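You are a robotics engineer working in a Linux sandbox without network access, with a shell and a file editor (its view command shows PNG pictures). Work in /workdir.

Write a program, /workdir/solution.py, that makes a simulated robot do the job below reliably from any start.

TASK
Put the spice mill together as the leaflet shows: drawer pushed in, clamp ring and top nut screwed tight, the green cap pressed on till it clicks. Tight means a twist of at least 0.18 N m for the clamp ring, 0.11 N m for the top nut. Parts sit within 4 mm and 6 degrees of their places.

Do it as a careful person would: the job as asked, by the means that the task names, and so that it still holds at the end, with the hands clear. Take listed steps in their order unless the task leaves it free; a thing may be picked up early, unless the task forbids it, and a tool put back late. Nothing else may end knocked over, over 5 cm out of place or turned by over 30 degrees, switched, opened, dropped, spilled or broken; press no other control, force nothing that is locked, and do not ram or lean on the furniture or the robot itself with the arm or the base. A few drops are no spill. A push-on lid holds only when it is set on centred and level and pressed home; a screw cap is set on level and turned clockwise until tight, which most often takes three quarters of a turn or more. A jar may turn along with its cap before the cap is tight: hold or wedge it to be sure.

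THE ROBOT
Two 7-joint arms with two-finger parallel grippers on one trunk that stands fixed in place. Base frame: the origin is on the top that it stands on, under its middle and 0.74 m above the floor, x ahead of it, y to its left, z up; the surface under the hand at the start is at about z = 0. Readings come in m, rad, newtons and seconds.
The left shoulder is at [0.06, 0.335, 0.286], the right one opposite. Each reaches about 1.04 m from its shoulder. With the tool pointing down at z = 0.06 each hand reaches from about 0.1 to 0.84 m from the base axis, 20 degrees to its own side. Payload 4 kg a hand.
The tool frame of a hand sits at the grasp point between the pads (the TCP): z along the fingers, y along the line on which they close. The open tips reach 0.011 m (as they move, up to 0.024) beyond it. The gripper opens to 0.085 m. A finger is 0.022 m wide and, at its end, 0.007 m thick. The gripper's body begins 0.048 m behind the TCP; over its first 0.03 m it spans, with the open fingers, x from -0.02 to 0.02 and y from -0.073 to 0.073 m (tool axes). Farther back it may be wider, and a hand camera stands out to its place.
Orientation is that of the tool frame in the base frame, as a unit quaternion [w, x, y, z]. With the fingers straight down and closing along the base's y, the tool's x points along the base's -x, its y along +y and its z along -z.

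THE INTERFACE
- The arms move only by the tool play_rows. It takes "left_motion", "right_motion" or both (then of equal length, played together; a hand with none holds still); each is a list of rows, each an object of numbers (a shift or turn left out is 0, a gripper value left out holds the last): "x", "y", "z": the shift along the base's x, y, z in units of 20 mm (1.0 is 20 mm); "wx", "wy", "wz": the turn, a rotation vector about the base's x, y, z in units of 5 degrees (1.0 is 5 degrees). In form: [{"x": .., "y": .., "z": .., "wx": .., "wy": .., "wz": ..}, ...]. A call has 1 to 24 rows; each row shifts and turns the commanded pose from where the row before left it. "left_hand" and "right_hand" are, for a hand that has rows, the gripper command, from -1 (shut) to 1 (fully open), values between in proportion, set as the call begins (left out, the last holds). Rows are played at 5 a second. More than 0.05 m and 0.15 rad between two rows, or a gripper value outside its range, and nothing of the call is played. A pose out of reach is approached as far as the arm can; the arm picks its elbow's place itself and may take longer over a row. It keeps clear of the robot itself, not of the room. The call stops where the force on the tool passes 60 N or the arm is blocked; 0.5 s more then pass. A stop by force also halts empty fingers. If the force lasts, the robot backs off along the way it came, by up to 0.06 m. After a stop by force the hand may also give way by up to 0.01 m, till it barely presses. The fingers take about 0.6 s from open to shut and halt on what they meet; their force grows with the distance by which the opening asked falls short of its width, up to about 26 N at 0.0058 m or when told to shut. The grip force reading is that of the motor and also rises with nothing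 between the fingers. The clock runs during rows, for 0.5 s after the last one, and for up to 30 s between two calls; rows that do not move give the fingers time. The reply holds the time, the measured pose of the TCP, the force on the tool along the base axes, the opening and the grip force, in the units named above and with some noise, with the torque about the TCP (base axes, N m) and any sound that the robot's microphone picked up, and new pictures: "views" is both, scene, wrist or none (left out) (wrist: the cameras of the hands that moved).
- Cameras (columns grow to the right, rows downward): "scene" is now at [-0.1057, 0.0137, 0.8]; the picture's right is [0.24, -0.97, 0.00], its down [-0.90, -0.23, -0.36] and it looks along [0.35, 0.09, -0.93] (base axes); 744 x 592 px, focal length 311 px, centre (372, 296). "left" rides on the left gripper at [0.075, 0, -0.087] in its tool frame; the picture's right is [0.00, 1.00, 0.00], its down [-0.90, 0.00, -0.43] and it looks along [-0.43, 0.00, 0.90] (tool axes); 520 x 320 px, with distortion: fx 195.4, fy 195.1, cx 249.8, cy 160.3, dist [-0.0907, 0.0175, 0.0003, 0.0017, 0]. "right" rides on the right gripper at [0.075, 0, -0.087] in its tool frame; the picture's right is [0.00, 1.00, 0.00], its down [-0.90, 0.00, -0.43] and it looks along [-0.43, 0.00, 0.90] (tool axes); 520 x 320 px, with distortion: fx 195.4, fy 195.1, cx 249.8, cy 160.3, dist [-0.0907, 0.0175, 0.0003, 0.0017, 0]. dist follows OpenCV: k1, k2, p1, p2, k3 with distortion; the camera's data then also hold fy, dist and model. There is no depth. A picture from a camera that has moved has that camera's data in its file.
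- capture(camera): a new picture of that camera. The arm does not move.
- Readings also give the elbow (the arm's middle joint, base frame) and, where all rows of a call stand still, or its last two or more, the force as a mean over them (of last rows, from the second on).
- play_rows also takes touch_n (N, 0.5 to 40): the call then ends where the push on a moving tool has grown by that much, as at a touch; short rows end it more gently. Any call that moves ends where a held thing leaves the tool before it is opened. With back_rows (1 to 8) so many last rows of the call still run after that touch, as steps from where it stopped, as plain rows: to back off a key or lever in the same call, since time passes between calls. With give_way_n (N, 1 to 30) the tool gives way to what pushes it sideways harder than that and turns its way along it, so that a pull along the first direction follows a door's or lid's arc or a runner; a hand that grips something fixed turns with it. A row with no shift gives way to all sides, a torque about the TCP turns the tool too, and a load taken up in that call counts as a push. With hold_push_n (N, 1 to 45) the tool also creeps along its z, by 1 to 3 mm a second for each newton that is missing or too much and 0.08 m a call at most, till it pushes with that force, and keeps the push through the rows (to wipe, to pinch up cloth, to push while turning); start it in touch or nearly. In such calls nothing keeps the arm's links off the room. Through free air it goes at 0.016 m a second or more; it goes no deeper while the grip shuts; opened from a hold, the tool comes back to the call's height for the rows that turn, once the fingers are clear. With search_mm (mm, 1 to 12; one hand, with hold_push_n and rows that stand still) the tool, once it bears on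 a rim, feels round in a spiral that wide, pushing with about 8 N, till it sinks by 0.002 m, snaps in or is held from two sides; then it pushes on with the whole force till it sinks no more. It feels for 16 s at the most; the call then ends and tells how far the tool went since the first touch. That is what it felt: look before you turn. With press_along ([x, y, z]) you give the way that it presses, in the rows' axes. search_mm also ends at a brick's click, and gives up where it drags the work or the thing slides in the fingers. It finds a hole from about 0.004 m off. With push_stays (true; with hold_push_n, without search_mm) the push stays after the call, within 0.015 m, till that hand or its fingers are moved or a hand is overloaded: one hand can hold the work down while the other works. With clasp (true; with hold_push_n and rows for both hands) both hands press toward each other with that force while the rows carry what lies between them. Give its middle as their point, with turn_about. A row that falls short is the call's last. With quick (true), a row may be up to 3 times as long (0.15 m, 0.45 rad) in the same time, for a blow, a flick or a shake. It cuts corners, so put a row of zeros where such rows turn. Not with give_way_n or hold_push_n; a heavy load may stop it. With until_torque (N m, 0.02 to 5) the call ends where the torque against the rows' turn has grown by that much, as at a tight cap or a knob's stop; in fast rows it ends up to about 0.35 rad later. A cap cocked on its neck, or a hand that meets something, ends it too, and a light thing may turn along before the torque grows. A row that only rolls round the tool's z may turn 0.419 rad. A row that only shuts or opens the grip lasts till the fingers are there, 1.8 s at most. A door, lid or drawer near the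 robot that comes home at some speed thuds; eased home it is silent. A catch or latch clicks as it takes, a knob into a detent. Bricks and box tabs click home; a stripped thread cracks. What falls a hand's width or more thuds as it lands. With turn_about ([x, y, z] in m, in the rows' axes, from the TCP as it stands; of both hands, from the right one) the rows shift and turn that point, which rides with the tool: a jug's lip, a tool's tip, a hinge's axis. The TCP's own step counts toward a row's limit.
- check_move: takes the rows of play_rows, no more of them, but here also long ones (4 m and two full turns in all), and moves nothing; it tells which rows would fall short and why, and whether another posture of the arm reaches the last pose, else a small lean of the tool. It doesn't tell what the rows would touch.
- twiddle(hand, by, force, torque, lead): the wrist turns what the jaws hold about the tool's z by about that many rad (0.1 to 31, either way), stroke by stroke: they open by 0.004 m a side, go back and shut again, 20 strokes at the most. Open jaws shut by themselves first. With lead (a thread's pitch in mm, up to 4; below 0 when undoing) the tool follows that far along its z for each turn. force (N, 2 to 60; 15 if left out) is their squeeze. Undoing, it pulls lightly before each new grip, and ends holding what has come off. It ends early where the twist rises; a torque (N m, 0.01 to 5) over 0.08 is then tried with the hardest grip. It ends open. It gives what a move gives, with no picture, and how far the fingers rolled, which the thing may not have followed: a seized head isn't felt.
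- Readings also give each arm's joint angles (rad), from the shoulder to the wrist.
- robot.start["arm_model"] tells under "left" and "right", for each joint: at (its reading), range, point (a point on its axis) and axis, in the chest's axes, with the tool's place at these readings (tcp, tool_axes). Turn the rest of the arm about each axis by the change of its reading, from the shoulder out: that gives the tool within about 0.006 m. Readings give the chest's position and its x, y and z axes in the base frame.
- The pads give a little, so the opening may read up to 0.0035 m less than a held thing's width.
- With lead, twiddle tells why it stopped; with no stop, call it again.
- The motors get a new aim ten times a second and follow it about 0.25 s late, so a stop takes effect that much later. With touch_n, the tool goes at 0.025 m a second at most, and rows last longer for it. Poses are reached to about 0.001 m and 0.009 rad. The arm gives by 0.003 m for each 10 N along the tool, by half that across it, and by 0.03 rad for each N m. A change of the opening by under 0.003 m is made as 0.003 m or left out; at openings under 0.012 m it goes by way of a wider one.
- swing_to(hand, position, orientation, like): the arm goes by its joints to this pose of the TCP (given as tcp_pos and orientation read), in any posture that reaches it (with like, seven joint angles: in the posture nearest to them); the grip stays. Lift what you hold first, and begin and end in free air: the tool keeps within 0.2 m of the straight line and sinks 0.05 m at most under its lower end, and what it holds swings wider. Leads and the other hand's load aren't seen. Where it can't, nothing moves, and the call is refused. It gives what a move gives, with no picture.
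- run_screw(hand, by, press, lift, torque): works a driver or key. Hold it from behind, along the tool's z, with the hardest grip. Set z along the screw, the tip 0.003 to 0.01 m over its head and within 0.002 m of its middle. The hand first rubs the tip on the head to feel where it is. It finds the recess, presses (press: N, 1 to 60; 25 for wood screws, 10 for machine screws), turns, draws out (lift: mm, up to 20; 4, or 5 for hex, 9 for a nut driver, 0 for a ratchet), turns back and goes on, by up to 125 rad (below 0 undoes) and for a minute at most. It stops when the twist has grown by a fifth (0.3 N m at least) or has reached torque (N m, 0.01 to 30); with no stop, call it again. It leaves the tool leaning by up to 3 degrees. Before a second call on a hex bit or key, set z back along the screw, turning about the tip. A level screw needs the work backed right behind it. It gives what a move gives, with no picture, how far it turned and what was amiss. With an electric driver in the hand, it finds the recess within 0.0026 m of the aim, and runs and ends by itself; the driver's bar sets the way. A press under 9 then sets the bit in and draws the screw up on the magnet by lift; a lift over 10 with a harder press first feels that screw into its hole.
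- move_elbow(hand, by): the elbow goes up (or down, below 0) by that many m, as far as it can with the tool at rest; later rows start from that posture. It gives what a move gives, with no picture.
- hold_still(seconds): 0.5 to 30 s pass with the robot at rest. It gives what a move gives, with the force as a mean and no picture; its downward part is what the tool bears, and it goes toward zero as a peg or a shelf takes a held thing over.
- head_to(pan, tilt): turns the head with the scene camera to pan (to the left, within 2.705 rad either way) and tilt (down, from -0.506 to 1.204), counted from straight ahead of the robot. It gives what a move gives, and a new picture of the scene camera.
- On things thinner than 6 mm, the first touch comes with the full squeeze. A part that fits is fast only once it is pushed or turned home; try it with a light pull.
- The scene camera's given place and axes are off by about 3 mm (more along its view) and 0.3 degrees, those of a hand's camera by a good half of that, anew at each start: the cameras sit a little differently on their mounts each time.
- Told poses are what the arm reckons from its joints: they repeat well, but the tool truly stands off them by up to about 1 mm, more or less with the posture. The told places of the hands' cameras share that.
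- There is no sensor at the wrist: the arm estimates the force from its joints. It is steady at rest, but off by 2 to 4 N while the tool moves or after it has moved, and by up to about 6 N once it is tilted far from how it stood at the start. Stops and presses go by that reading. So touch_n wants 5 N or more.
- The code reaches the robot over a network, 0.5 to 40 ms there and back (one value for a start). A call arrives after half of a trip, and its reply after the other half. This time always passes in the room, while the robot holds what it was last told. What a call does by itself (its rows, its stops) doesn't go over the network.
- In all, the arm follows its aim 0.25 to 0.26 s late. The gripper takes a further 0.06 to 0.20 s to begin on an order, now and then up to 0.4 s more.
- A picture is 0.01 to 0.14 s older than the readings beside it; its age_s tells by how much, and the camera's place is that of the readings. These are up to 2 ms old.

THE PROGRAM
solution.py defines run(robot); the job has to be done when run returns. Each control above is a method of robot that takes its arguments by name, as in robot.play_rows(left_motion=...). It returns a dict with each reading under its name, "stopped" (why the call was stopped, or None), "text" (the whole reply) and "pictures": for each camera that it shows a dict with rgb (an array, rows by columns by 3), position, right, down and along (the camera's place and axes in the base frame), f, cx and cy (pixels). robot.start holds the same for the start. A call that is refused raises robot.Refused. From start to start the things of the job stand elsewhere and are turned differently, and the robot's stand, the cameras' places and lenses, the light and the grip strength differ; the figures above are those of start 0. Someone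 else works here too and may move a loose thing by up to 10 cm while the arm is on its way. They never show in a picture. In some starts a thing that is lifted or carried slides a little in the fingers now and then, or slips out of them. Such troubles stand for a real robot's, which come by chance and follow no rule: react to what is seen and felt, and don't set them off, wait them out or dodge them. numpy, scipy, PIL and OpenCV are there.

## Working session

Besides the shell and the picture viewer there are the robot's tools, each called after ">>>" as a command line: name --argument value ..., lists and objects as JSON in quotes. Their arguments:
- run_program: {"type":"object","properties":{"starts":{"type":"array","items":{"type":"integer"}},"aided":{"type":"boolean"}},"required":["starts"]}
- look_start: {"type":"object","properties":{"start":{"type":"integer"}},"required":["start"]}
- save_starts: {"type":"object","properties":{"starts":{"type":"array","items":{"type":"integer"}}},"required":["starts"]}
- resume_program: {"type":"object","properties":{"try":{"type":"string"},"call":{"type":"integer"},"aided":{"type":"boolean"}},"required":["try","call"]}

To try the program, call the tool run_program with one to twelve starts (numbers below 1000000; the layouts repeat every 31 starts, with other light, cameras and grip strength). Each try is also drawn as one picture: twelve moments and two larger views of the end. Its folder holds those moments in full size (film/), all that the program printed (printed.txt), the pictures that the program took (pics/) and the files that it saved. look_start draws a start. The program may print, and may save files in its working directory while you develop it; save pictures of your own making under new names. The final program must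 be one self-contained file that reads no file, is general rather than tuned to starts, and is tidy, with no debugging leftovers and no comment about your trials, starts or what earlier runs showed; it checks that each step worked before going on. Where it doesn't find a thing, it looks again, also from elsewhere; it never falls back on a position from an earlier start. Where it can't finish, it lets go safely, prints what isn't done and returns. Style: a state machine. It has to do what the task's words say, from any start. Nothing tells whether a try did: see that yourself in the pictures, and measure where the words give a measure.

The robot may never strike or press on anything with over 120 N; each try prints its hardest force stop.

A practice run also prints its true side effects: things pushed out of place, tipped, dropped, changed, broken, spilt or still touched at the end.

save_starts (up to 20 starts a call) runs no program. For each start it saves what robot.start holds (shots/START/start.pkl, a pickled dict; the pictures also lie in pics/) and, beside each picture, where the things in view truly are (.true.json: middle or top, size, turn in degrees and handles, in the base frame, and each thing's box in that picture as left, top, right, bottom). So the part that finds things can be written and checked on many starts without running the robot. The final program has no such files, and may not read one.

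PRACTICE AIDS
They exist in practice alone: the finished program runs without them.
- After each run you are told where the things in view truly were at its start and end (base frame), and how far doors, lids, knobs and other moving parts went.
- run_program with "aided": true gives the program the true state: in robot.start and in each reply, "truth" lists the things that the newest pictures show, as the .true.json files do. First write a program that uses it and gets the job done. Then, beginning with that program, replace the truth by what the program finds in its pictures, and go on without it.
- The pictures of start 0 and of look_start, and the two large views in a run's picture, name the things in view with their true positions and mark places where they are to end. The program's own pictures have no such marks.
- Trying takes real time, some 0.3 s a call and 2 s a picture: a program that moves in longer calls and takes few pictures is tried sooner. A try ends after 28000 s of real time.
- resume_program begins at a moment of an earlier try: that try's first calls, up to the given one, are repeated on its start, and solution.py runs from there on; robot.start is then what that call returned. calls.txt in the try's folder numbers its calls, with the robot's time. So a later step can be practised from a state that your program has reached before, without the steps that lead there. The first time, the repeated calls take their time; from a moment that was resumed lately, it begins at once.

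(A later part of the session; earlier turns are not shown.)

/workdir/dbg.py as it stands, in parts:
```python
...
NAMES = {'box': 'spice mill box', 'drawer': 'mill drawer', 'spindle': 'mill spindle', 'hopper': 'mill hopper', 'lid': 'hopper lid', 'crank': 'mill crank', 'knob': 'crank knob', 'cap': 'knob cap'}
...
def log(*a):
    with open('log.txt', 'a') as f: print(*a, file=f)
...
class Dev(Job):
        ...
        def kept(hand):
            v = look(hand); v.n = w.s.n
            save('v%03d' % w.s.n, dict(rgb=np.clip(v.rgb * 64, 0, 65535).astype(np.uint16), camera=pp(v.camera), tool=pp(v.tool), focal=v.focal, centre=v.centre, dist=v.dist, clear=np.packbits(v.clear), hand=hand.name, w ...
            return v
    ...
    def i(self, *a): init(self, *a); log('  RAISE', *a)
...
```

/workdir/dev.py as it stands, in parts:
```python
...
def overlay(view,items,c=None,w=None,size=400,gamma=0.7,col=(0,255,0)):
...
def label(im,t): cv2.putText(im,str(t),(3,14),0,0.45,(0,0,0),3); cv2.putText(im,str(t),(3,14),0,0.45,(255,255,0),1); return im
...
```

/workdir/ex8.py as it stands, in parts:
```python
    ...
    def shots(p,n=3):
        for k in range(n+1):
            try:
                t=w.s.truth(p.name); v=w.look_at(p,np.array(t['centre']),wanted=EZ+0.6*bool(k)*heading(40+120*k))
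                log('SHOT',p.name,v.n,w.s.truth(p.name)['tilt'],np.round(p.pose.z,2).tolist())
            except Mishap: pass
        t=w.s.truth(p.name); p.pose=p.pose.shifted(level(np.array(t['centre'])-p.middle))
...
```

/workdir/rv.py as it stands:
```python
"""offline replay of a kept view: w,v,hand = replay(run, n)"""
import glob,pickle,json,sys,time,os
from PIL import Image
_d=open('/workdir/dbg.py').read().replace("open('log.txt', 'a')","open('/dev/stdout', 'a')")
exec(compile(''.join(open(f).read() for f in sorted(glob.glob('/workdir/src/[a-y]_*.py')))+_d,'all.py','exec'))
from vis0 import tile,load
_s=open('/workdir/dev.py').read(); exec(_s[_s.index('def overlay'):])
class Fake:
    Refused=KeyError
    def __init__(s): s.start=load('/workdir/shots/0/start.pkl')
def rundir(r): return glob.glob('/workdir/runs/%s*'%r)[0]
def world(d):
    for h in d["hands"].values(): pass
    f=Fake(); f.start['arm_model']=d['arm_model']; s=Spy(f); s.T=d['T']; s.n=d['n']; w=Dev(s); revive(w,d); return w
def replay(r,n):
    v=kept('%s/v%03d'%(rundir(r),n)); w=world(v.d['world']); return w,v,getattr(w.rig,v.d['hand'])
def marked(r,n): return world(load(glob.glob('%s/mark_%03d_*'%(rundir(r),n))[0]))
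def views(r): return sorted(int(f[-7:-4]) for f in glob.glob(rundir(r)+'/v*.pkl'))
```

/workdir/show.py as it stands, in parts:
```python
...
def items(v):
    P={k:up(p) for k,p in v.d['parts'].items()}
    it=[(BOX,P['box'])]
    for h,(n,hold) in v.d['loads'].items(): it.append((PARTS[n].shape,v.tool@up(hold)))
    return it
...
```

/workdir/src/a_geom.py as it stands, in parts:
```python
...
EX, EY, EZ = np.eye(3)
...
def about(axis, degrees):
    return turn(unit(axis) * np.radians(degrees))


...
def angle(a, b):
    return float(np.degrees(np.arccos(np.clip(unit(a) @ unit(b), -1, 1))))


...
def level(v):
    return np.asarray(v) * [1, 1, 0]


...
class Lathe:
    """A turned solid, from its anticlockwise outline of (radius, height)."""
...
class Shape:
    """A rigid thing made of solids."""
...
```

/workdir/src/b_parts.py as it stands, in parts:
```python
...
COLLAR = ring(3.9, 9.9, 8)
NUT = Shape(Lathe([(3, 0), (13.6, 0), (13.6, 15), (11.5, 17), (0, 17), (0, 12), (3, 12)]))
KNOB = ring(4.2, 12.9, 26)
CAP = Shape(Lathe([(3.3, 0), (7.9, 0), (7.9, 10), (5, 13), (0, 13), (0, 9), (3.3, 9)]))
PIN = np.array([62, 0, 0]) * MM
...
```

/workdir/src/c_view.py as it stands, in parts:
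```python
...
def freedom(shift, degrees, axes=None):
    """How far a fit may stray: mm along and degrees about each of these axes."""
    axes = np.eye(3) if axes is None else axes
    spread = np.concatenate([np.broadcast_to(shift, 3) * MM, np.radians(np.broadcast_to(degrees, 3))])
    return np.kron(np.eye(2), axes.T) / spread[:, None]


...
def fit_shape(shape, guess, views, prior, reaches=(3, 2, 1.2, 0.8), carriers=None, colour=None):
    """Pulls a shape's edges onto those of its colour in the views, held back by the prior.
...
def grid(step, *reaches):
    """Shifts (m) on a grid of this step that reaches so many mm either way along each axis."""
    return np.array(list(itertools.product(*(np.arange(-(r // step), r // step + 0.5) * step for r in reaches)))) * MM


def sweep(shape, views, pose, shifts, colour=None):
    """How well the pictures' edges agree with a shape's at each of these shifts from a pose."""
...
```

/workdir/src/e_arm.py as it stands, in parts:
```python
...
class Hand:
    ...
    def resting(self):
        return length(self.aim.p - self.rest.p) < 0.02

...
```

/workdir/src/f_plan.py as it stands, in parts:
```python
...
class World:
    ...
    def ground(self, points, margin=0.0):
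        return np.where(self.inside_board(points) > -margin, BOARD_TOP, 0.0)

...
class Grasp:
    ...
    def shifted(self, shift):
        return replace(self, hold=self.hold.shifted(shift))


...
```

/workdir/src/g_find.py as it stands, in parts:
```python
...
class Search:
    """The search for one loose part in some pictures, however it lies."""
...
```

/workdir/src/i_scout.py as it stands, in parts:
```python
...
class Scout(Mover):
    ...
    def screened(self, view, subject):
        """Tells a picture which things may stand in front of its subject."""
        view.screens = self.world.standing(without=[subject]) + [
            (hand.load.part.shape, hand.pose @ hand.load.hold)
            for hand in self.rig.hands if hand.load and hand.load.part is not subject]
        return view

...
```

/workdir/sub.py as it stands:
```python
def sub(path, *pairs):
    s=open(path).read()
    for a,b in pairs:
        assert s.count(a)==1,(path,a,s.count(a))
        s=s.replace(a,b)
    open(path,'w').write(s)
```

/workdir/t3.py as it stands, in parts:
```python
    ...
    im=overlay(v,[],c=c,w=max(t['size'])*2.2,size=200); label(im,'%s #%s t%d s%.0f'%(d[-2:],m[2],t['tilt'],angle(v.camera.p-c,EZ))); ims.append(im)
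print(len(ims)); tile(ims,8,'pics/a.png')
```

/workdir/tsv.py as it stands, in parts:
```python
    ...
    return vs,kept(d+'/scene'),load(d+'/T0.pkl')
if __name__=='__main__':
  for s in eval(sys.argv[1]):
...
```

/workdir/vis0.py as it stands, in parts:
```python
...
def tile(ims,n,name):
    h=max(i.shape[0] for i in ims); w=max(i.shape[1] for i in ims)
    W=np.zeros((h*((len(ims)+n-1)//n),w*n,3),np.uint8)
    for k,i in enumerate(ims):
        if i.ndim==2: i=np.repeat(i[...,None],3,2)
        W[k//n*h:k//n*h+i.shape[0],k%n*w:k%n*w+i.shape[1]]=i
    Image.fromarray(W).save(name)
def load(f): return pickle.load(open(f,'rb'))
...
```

```bash
cd /workdir && sed -n '/def overlay/,$p' dev.py | head -80; cat both sub.py; grep -n "inspect" runs/033_start*/log.txt runs/029*/log.txt runs/030*/log.txt runs/032*/log.txt | head -150
```

```text
def overlay(view,items,c=None,w=None,size=400,gamma=0.7,col=(0,255,0)):
    c=items[0][1](items[0][0].middle) if c is None else c; w=w or items[0][0].radius*2.3
    uv=view.pixels(c); half=w/view.metres_per_pixel(c)/2/max(0.5,unit(c-view.camera.p)@view.camera.z); k=size/2/half
    M=np.array([[k,0,size/2-k*uv[0]],[0,k,size/2-k*uv[1]]])
    im=cv2.warpAffine(view.rgb,M,(size,size),flags=cv2.INTER_CUBIC); im=np.clip(im,0,255); im=(255*(im/max(60,np.percentile(im,99.5))).clip(0,1)**gamma).astype(np.uint8).copy()
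    for sh,pose in items:
        P,T=view.edges(sh,pose,pitch=2)
        for u in view.pixels(pose(P))*k+M[:,2]: cv2.circle(im,(int(u[0]*16),int(u[1]*16)),12,col,-1,cv2.LINE_AA,4)
    return im
def label(im,t): cv2.putText(im,str(t),(3,14),0,0.45,(0,0,0),3); cv2.putText(im,str(t),(3,14),0,0.45,(255,255,0),1); return im
def up(t): return None if t is None else Pose(*t)
def kept(f):
    d=load(f if f.endswith('.pkl') else f+'.pkl'); v=View.__new__(View)
    v.rgb=d['rgb'].astype(np.float32)/(64 if 'world' in d else 1); v.directions=edge_directions(v.rgb); v.light=v.rgb**GAMMA; v.size=np.array(v.rgb.shape[1::-1]); v.camera=up(d['camera']); v.tool=up(d['tool']); v.focal=d['focal']; v.centre=d['centre']; v.dist=d['dist']
    v.clear=np.unpackbits(d['clear'])[:v.size.prod()].reshape(v.rgb.shape[:2]).astype(bool); v.screens=[]; v.likenesses={}; v.white=d['world']['hands'][d['hand']][2] if 'world' in d else np.full(3,200.); v.d=d; v.name=f.split('/')[-1].replace('.pkl','')
    return v
PARTS={p.name:p for p in mill_parts()}
def full(v,items=(),gamma=0.7,k=1.5):
    im=cv2.resize((255*(v.rgb/255).clip(0,1)**gamma).astype(np.uint8),None,fx=k,fy=k,interpolation=cv2.INTER_CUBIC)
    for sh,pose in items:
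        P,T=v.edges(sh,pose,pitch=2.5)
        for u in (v.pixels(pose(P))+.5)*k-.5: cv2.circle(im,(int(u[0]*16),int(u[1]*16)),9,(0,255,0),-1,cv2.LINE_AA,4)
    return label(im,getattr(v,'name',''))
#!/bin/sh
export OMP_NUM_THREADS=1 OPENBLAS_NUM_THREADS=1
python3 $1 "$2" > /tmp/o1 2>&1 & python3 $1 "$3" > /tmp/o2 2>&1; wait; cat /tmp/o1 /tmp/o2
def sub(path, *pairs):
    s=open(path).read()
    for a,b in pairs:
        assert s.count(a)==1,(path,a,s.count(a))
        s=s.replace(a,b)
    open(path,'w').write(s)
runs/033_start62/log.txt:16:  #33 t88 inspect box at [161  50  48] tilt 6/6 err [-1.3 -0.6 -0.6] yaw 90.3 q 0.28(t4) 0.32(t5)
runs/033_start62/log.txt:23:  #73 t191 inspect drawer at [365 411  32] tilt 0/0 err [-21.1   3.6  -0. ] yaw 178.9 q 0.32(t0) 0.25(t0)
runs/033_start62/log.txt:26:  #84 t216 inspect drawer at [386 406  32] tilt 0/0 err [-1.4 -0.9 -0. ] yaw -0.1 q 0.24(t0) 0.23(t0)
runs/033_start62/log.txt:40:  #115 t269 inspect burr ring at [269 290  23] tilt 0/0 err [-0.5 -0.5 -0. ] q 0.35(t0) 0.31(t0)
runs/033_start62/log.txt:49:  #137 t308 inspect clamp ring at [341  35  20] tilt 0/0 err [-0.2 -0.9 -0.1] q 0.31(t0) 0.39(t0)
runs/033_start62/log.txt:64:  #169 t465 inspect spindle at [390 219  77] tilt 0/0 err [ 0.2 -0.6 -0.5] q 0.35(t0) 0.31(t0)
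runs/033_start62/log.txt:73:  #191 t505 inspect hopper at [494 -66  30] tilt 18/18 err [-0.5 -0.  -1. ] q 0.54(t17) 0.47(t17)
runs/033_start62/log.txt:76:  #206 t545 inspect hopper at [419 -76  35] tilt 0/0 err [-0.4 -0.8 -0. ] q 0.38(t0) 0.40(t0)
runs/033_start62/log.txt:85:  #229 t588 inspect lid at [ 365 -299   24] tilt 0/0 err [-0.4 -0.6 -0. ] q 0.32(t0) 0.42(t0)
runs/033_start62/log.txt:94:  #249 t630 inspect thrust washer at [372 275  16] tilt 0/0 err [-1.1 -0.6 -0. ] q 0.60(t0)
runs/033_start62/log.txt:105:  #271 t666 inspect crank at [ 167 -215   23] tilt 0/0 err [ 0.   1.4 -0.2] yaw -0.6 q 0.40(t0) 0.44(t0)
runs/033_start62/log.txt:108:  #283 t694 inspect crank at [ 378 -230   35] tilt 0/0 err [ 0.3  0.2 -0.2] yaw 0.0 q 0.52(t0)
runs/033_start62/log.txt:119:  #308 t750 inspect lock collar at [321 277  16] tilt 0/0 err [-1.4 -0.1 -0. ] q 0.21(t0) 0.35(t0)
runs/033_start62/log.txt:131:  #350 t838 inspect lock collar at [401   7  16] tilt 0/0 err [ 0.1  0.5 -0. ] q 0.48(t0)
runs/033_start62/log.txt:142:  #368 t866 inspect top nut at [ 293 -132   21] tilt 0/0 err [ 0.  -0.6 -0.5] q 0.54(t0)
runs/033_start62/log.txt:162:  #406 t1131 inspect knob at [ 277 -343   25] tilt 0/0 err [-0.4 -0.2 -0. ] q 0.48(t0) 0.41(t0)
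runs/033_start62/log.txt:165:  #418 t1156 inspect knob at [ 336 -272   25] tilt 0/0 err [-0.8  0.1 -0. ] q 0.47(t0)
runs/033_start62/log.txt:180:  #441 t1198 inspect cap at [ 167 -114    7] tilt 0/180 err [-0.2 -1.2 -0.5] q 0.41(t0) 0.30(t0)
runs/033_start62/log.txt:214:  #595 t1468 inspect cap at [ 221 -111   18] tilt 180/180 err [-0.4  0.  -0.5] q 0.39(t0) 0.33(t179)
runs/033_start62/log.txt:217:  #611 t1514 inspect cap at [ 222 -110   19] tilt 0/90 err [-0.8  1.2 -1.5] q 0.46(t0) 0.44(t0)
runs/033_start62/log.txt:251:  #764 t1774 inspect cap at [ 218 -111   19] tilt 0/90 err [-0.7 -0.6 -1.5] q 0.47(t0)
runs/033_start62/log.txt:266:  #812 t1869 inspect cap at [259 -72  18] tilt 0/90 err [-0.3 -0.3 -1.5] q 0.43(t0)
runs/033_start62/log.txt:322:  #867 t1972 inspect cap at [261 -70  20] tilt 90/90 err [ 0.2 -0.9  0.3] q 0.36(t0) 0.36(t89)
runs/033_start62/log.txt:340:  #882 t2002 inspect cap at [262 -75  19] tilt 0/0 err [-0.2 -1.  -0.5] q 0.76(t0) 0.72(t0)
runs/033_start70/log.txt:16:  #35 t100 inspect box at [191  52  53] tilt 0/0 err [ 2.5 -1.  -0. ] yaw 89.5 q 0.30(t0) 0.22(t0) 0.42(t0)
runs/033_start70/log.txt:37:  #75 t208 inspect box at [193  50  53] tilt 0/0 err [ 3.  -0.3 -0. ] yaw 90.3 q 0.29(t0) 0.22(t0) 0.41(t0)
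runs/033_start70/log.txt:44:  #114 t314 inspect drawer at [212 418  32] tilt 0/0 err [ 0.3 -0.7  0. ] yaw 0.2 q 0.35(t0) 0.36(t0)
runs/033_start70/log.txt:47:  #128 t349 inspect drawer at [330 389  32] tilt 0/0 err [1.8 0.4 0. ] yaw 0.1 q 0.38(t0) 0.34(t0)
runs/033_start70/log.txt:61:  #160 t415 inspect burr ring at [183 309  23] tilt 0/0 err [ 0.9 -0.4  0. ] q 0.33(t0) 0.34(t0)
runs/033_start70/log.txt:72:  #184 t453 inspect clamp ring at [160 203  20] tilt 0/0 err [ 0.3 -1.   0. ] q 0.36(t0) 0.30(t0)
runs/033_start70/log.txt:88:  #225 t637 inspect spindle at [340 219  77] tilt 0/0 err [ 0.1 -0.7 -0.5] q 0.39(t0) 0.38(t0)
runs/033_start70/log.txt:97:  #246 t668 inspect hopper at [ 402 -157   35] tilt 0/0 err [ 0.6 -0.8 -0. ] q 0.31(t0) 0.40(t0)
runs/033_start70/log.txt:106:  #270 t719 inspect lid at [ 314 -298   24] tilt 0/0 err [-1.1 -0.3  0. ] q 0.35(t0) 0.40(t0)
runs/033_start70/log.txt:115:  #288 t752 inspect thrust washer at [337 143  16] tilt 0/0 err [-0.2 -1.7 -0. ] q 0.41(t0)
runs/033_start70/log.txt:125:  #310 t794 inspect crank at [ 226 -129   35] tilt 0/0 err [ 0.3 -0.3 -0.2] yaw 0.4 q 0.36(t0) 0.33(t0)
runs/033_start70/log.txt:136:  #329 t829 inspect lock collar at [265 277  16] tilt 0/0 err [1.6 1.1 0. ] q 0.42(t0)
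runs/033_start70/log.txt:147:  #350 t870 inspect top nut at [ 268 -206   21] tilt 0/0 err [-0.7 -0.7 -0.5] q 0.38(t0) 0.34(t0)
runs/033_start70/log.txt:167:  #392 t1150 inspect knob at [ 153 -270   25] tilt 0/0 err [ 0.5 -0.8  0. ] q 0.39(t0) 0.42(t0)
runs/033_start70/log.txt:170:  #404 t1174 inspect knob at [ 287 -190   25] tilt 0/0 err [ 0.4 -0.7  0.1] q 0.39(t0) 0.37(t0)
runs/033_start70/log.txt:185:  #425 t1211 inspect cap at [  54 -136    7] tilt 0/0 err [ 0.4 -0.9 -0.5] q 0.66(t0)
runs/029_start2/log.txt:16:  #35 t100 inspect box at [279  64  53] tilt 0/0 err [1.2 0.2 0. ] yaw -90.3 q 0.40(t0)
runs/029_start2/log.txt:23:  #85 t232 inspect drawer at [315 462  32] tilt 0/0 err [0.6 0.8 0.1] yaw 0.3 q 0.39(t0) 0.37(t0)
runs/029_start2/log.txt:37:  #126 t337 inspect burr ring at [221 340  23] tilt 0/0 err [ 1.1 -0.1  0. ] q 0.21(t0) 0.31(t0)
runs/029_start2/log.txt:47:  #153 t395 inspect clamp ring at [160  86  20] tilt 0/0 err [ 0.2 -0.1  0. ] q 0.30(t0) 0.36(t0)
runs/029_start8/log.txt:16:  #41 t128 inspect box at [187  52  53] tilt 0/0 err [-1.2 -0.7  0. ] yaw 89.8 q 0.34(t0) 0.30(t0)
runs/029_start8/log.txt:23:  #86 t260 inspect drawer at [211 419  32] tilt 0/0 err [ 0.5 -0.2  0. ] yaw 0.0 q 0.33(t0) 0.31(t0)
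runs/029_start8/log.txt:43:  #125 t375 inspect drawer at [312 390  32] tilt 0/0 err [-0.1 -0.1  0.1] yaw 0.2 q 0.30(t0) 0.31(t0)
runs/029_start8/log.txt:46:  #137 t406 inspect drawer at [331 369  32] tilt 0/0 err [0.1 0.3 0. ] yaw 0.1 q 0.39(t0) 0.33(t0)
runs/029_start8/log.txt:82:  #207 t567 inspect box at [320  14  53] tilt 0/0 err [ 0.1  0.4 -0. ] yaw -0.6 q 0.38(t0) 0.36(t0)
runs/029_start8/log.txt:87:  #238 t661 inspect drawer at [331 369  32] tilt 0/0 err [0.1 0.5 0. ] yaw -0.3 q 0.30(t0) 0.31(t0)
runs/029_start8/log.txt:123:  #308 t818 inspect box at [342  21  53] tilt 0/0 err [ 0.4  0.6 -0.1] yaw -0.2 q 0.37(t0) 0.35(t0)
runs/029_start8/log.txt:130:  #347 t923 inspect drawer at [333 371  32] tilt 0/0 err [ 4.3  2.3 -0. ] yaw 0.5 q 0.31(t0) 0.27(t0)
runs/029_start8/log.txt:144:  #385 t1014 inspect burr ring at [182 309  23] tilt 0/0 err [ 0.4 -0.1 -0. ] q 0.42(t0)
runs/029_start8/log.txt:153:  #409 t1073 inspect clamp ring at [161 204  21] tilt 6/0 err [0.7 0.1 0.5] q 0.37(t8) 0.46(t6)
runs/029_start8/log.txt:156:  #425 t1111 inspect clamp ring at [189 169  20] tilt 0/0 err [ 0.3 -0.3  0.1] q 0.44(t0)
runs/030_start41/log.txt:16:  #32 t89 inspect box at [312 101  53] tilt 0/0 err [0.6 0.7 0. ] yaw -89.9 q 0.34(t0) 0.32(t0)
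runs/030_start41/log.txt:23:  #72 t188 inspect drawer at [375 387  32] tilt 0/0 err [-0.3  0.1  0. ] yaw -0.7 q 0.31(t0) 0.33(t0)
runs/030_start41/log.txt:37:  #103 t242 inspect burr ring at [220 310  23] tilt 0/0 err [ 0.   0.6 -0. ] q 0.29(t0) 0.34(t0)
runs/030_start41/log.txt:46:  #123 t281 inspect clamp ring at [165 183   8] tilt 0/0 err [ 0.2 -0.2  0. ] q 0.42(t0)
runs/030_start41/log.txt:62:  #155 t439 inspect spindle LOST q 0.14(t0) 0.21(t0)
runs/030_start41/log.txt:77:  #192 t526 inspect spindle LOST q 0.14(t0) 0.11(t0) 0.22(t0) 0.12(t0) 0.34(t0)
runs/030_start41/log.txt:92:  #226 t603 inspect spindle LOST q 0.07(t0) 0.16(t0) 0.06(t0) 0.21(t0)
runs/030_start41/log.txt:107:  #254 t667 inspect spindle LOST q 0.11(t0) 0.16(t0)
runs/030_start41/log.txt:122:  #283 t731 inspect spindle LOST q 0.13(t0) 0.14(t0)
runs/030_start5/log.txt:16:  #29 t81 inspect box at [327 116  53] tilt 0/0 err [-1.2  0.1  0. ] yaw -179.5 q 0.33(t0) 0.35(t0)
runs/030_start5/log.txt:23:  #64 t174 inspect drawer at [316 520  32] tilt 0/0 err [ 0.6  0.4 -0. ] yaw 0.2 q 0.28(t0) 0.27(t0)
runs/030_start5/log.txt:37:  #94 t226 inspect burr ring at [234 381  23] tilt 0/0 err [ 0.4  0.5 -0. ] q 0.31(t0) 0.28(t0)
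runs/030_start5/log.txt:40:  #104 t247 inspect burr ring at [382 207  23] tilt 0/0 err [-0.2 -0.6 -0. ] q 0.46(t0)
runs/030_start5/log.txt:50:  #130 t290 inspect clamp ring at [309 329  20] tilt 0/0 err [ 0.8  0.5 -0. ] q 0.39(t0) 0.38(t0)
runs/030_start5/log.txt:65:  #164 t452 inspect spindle at [390 319  77] tilt 0/0 err [ 0.  -0.8 -0.5] q 0.28(t0) 0.29(t0)
runs/030_start5/log.txt:74:  #185 t485 inspect hopper at [500 -18  29] tilt 15/15 err [-0.2 -0.5 -1. ] q 0.41(t15) 0.39(t15)
runs/030_start5/log.txt:77:  #200 t519 inspect hopper at [282 250  35] tilt 0/0 err [-0.  -0.2  0. ] q 0.35(t0) 0.38(t0)
runs/030_start5/log.txt:86:  #222 t562 inspect lid at [ 365 -198   24] tilt 0/0 err [ 0.3 -0.1 -0. ] q 0.30(t0) 0.36(t0)
runs/030_start5/log.txt:96:  #244 t609 inspect thrust washer at [381 393  16] tilt 0/0 err [ 0.4 -0.2  0. ] q 0.54(t0)
runs/030_start5/log.txt:106:  #264 t643 inspect crank at [ 242 -134   35] tilt 0/0 err [-0.3 -0.6 -0.2] yaw 0.4 q 0.31(t0) 0.44(t0)
runs/030_start5/log.txt:119:  #294 t703 inspect lock collar at [340 390  16] tilt 0/0 err [ 0.5 -0.1  0. ] q 0.14(t0) 0.19(t0) 0.66(t0)
runs/030_start5/log.txt:130:  #315 t742 inspect top nut at [190 -69  14] tilt 20/32 err [ 1.7  0.1 -1.1] q 0.26(t0) 0.15(t19) 0.27(t0)
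runs/030_start5/log.txt:133:  #330 t776 inspect top nut at [ 280 -171   21] tilt 0/0 err [-0.   0.1 -0.5] q 0.35(t0) 0.33(t0)
runs/030_start5/log.txt:153:  #370 t1044 inspect knob at [ 217 -285   13] tilt 90/90 err [-0.5  0.5 -0.4] q 0.23(t90) 0.31(t90)
runs/030_start5/log.txt:156:  #382 t1067 inspect knob at [ 360 -191   25] tilt 0/180 err [ 0.1  0.3 -0. ] q 0.50(t0)
runs/030_start5/log.txt:172:  #403 t1101 inspect cap at [ 181 -171    7] tilt 0/0 err [-0.5 -0.3 -0.5] q 0.41(t0)
runs/030_start5/log.txt:198:  #474 t1241 inspect cap at [342 212  19] tilt 0/0 err [-0.1  1.  -0.5] q 0.61(t0)
runs/032_start11/log.txt:14:  #32 t86 inspect cap at [ 200 -119   18] tilt 0/0 err [-1.2  0.5 -0.6] q 0.69(t0) 0.60(t0)
runs/032_start3/log.txt:14:  #27 t78 inspect cap at [ 248 -288   18] tilt 0/0 err [ 0.5  0.3 -0.5] q 0.63(t0)
```

```bash
cd /workdir && cat > ds.py <<'EOF'
"""dataset of close looks: list of dict(run, part, ns, tilt, centre, yaw)"""
from rv import *
import re
def cases():
    out=[]
    for r in sorted(glob.glob('/workdir/runs/0*')):
        k=os.path.basename(r)
        if int(k[:3])<29 or not os.path.exists(r+'/log.txt'): continue
        vs=views(k); prev=0; shots={}
        for l in open(r+'/log.txt'):
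            m=re.match(r'SHOT (.*?) (\d+) (\d+) \[',l)
            if m: shots.setdefault((m[1],int(m[3])),[]).append(int(m[2])); continue
            m=re.match(r'\s*#(\d+) t\d+ (.*)',l) or re.match(r'STATE \S+ call (\d+)()',l)
            if not m: continue
            n=int(m[1]); i=re.match(r'inspect (.*?) (at|LOST).* q (.*)',m[2])
            if i:
                cnt=len(i[3].split()); ns=[v for v in vs if prev<v<=n][-cnt:]
                if ns: out.append(dict(run=k,part=i[1],ns=ns[:2] if cnt<=2 else ns[-2:] if cnt==2 else ns[:2]))
            prev=n
        for (p,t),ns in shots.items():
            for j in range(1,len(ns)): out.append(dict(run=k,part=p,ns=[ns[0],ns[j]]))
    res=[]
    for c in out:
        T=load('%s/v%03d.pkl'%(rundir(c['run']),c['ns'][-1]))['world']['T']; t=T.get(NAMES.get(c['part'],c['part']))
        if t: c.update(tilt=t['tilt'],centre=np.array(t['centre']),yaw=t['yaw'],t=t); res.append(c)
    return res
def setup(c):
    ws=[replay(c['run'],n) for n in c['ns']]; w=ws[-1][0]; p=w.world.parts[c['part']]
    vs=[w.screened(x[1],p) for x in ws]
    return w,p,vs
if __name__=='__main__':
    cs=cases(); pickle.dump(cs,open('cases.pkl','wb')); print(len(cs))
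    import collections; print(collections.Counter((c['part'],round(c['tilt'])) for c in cs)); print(cs[-1]['t'])
EOF
python3 ds.py
cat > t.py <<'EOF'
from ds import *
cs=load('cases.pkl')
for name in ('cap','top nut'):
    ims=[]; seen=set()
    for c in cs:
        if c['part']!=name: continue
        for n in c['ns']:
            if (c['run'],n) in seen: continue
            seen.add((c['run'],n))
            v=kept('%s/v%03d'%(rundir(c['run']),n))
            ims.append(label(overlay(v,[],c=c['centre'],w=0.03 if name=='cap' else 0.048,size=200),'%s/%d t%d s%d'%(c['run'][9:],n,c['tilt'],angle(v.camera.p-c['centre'],EZ))))
    tile(ims,8,'pics/%s.png'%name[:3])
EOF
python3 t.py
```

```text
117
Counter({('drawer', 0): 12, ('box', 0): 8, ('burr ring', 0): 7, ('clamp ring', 0): 7, ('knob', 90): 7, ('cap', 90): 7, ('cap', 0): 6, ('top nut', 90): 6, ('top nut', 33): 6, ('spindle', 5): 5, ('crank', 0): 4, ('lock collar', 0): 4, ('knob', 0): 4, ('spindle', 0): 3, ('hopper', 0): 3, ('lid', 0): 3, ('thrust washer', 0): 3, ('top nut', 0): 3, ('clamp ring', 90): 3, ('burr ring', 29): 3, ('cap', 134): 3, ('top nut', 180): 3, ('cap', 180): 2, ('hopper', 15): 1, ('top nut', 32): 1, ('knob', 180): 1, ('box', 6): 1, ('hopper', 18): 1})
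{'name': 'top nut', 'centre': [0.381, -0.114, 0.021], 'size': [0.028, 0.028, 0.017], 'yaw': -27.0, 'tilt': 180, 'foot_top_z': [0.012, 0.029]}
```

View /workdir/pics/cap.png

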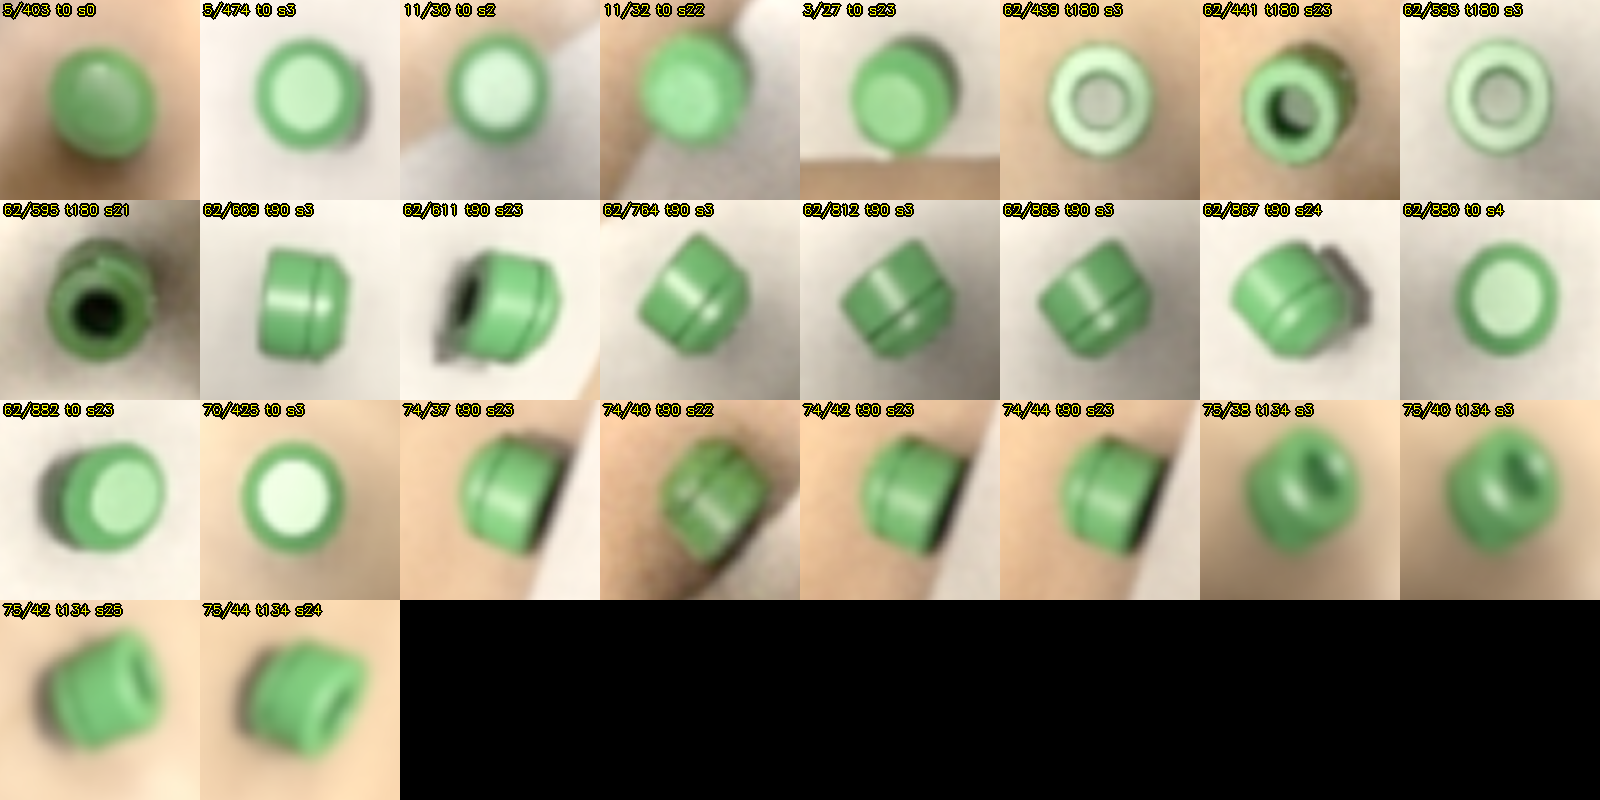

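View /workdir/pics/top.png

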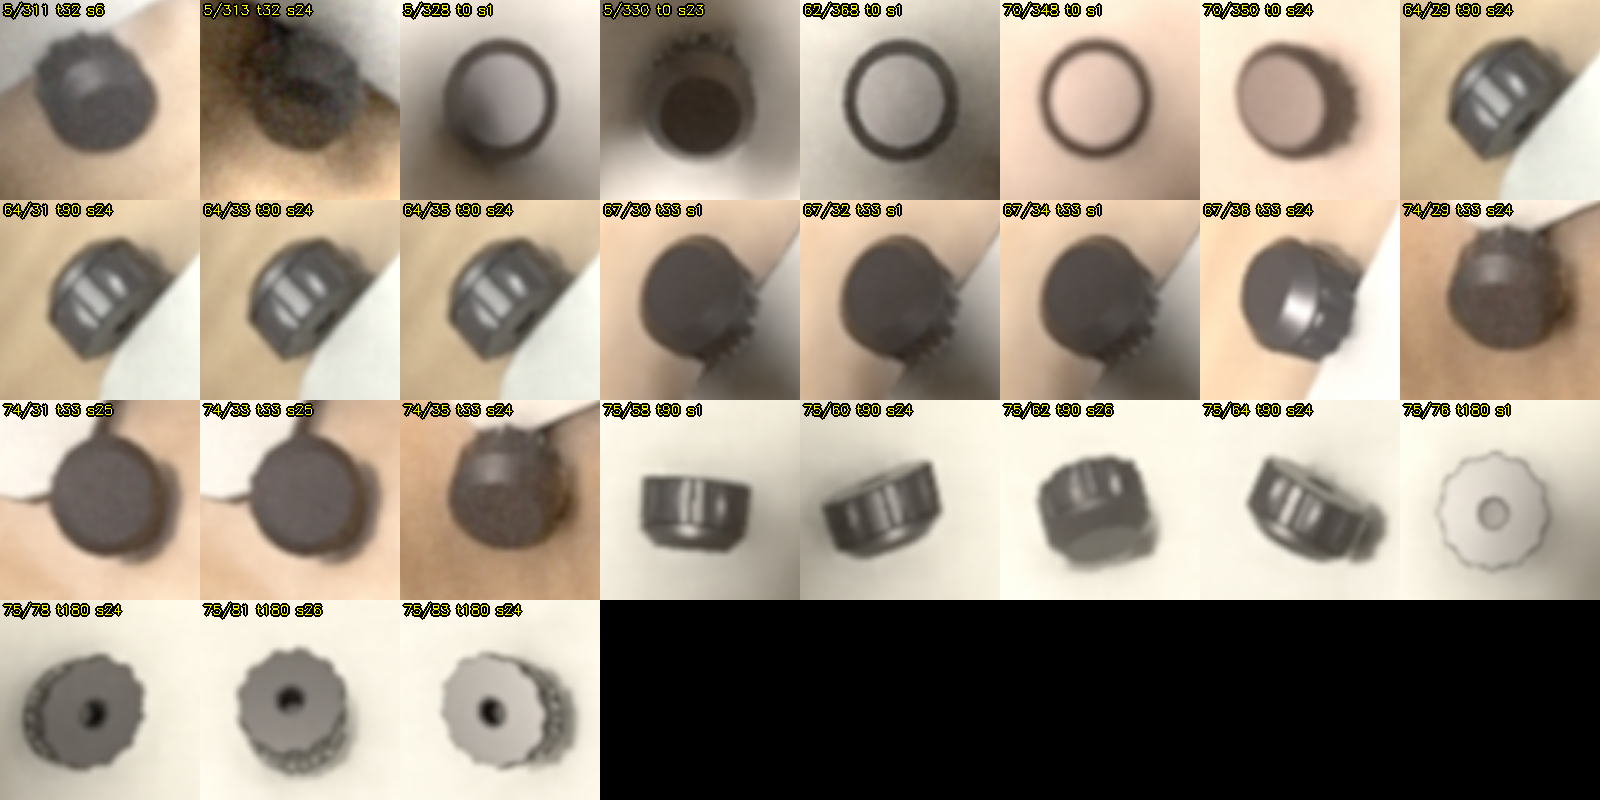

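```bash
cd /workdir && python3 - <<'EOF'
from sub import sub
sub('src/b_parts.py',
("NUT = Shape(Lathe([(3, 0), (13.6, 0), (13.6, 15), (11.5, 17), (0, 17), (0, 12), (3, 12)]))","NUT = Shape(Lathe([(3.6, 0), (13.5, 0), (13.5, 12), (10.4, 17), (0, 17), (0, 12), (3.6, 12)]))"),
("CAP = Shape(Lathe([(3.3, 0), (7.9, 0), (7.9, 10), (5, 13), (0, 13), (0, 9), (3.3, 9)]))","CAP = Shape(Lathe([(4.1, 0), (7.8, 0), (7.8, 8.3), (7.8, 10.3), (5.3, 13), (0, 13), (0, 9), (4.1, 9)]))"))
EOF
cat > t.py <<'EOF'
from ds import *
cs=load('cases.pkl')
ims=[]
for run,n,name,tilt in [('033_start62',609,'cap',90),('033_start62',812,'cap',90),('033_start62',439,'cap',180),('033_start62',441,'cap',180),('033_start62',880,'cap',0),('033_start62',882,'cap',0),('034_start75',58,'top nut',90),('034_start75',64,'top nut',90),('034_start75',76,'top nut',180),('034_start75',78,'top nut',180),('033_start62',368,'top nut',0),('033_start70',350,'top nut',0)]:
    c=[c for c in cs if c['run']==run and n in c['ns']][0]
    w,v,h=replay(run,n); p=w.world.parts[name]; S=Search(w.world,p,[v]); spot=level(c['centre']); g=w.world.ground(spot).item()
    fits=[]
    for y in range(0,360,20 if tilt==90 else 360):
        pose=S.resting(about(EZ,y)@about(EX,tilt),spot,g); sh=grid(0.7,3,3,0); s=sweep(p.shape,[v],pose,sh)
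        fits.append(fit_shape(p.shape,pose.shifted(sh[np.argmax(s)]),[v],freedom((3,3,0.3),(1,1,12)),(1.5,1.2,0.8,0.6)))
    f=max(fits,key=lambda f:f.support)
    ims.append(label(overlay(v,[(p.shape,f.pose)],w=p.shape.radius*2.4,size=400,col=(255,0,0)),'%d %.2f'%(n,f.support)))
tile(ims,4,'pics/a.png')
EOF
python3 t.py
```

```text
(no output)
```

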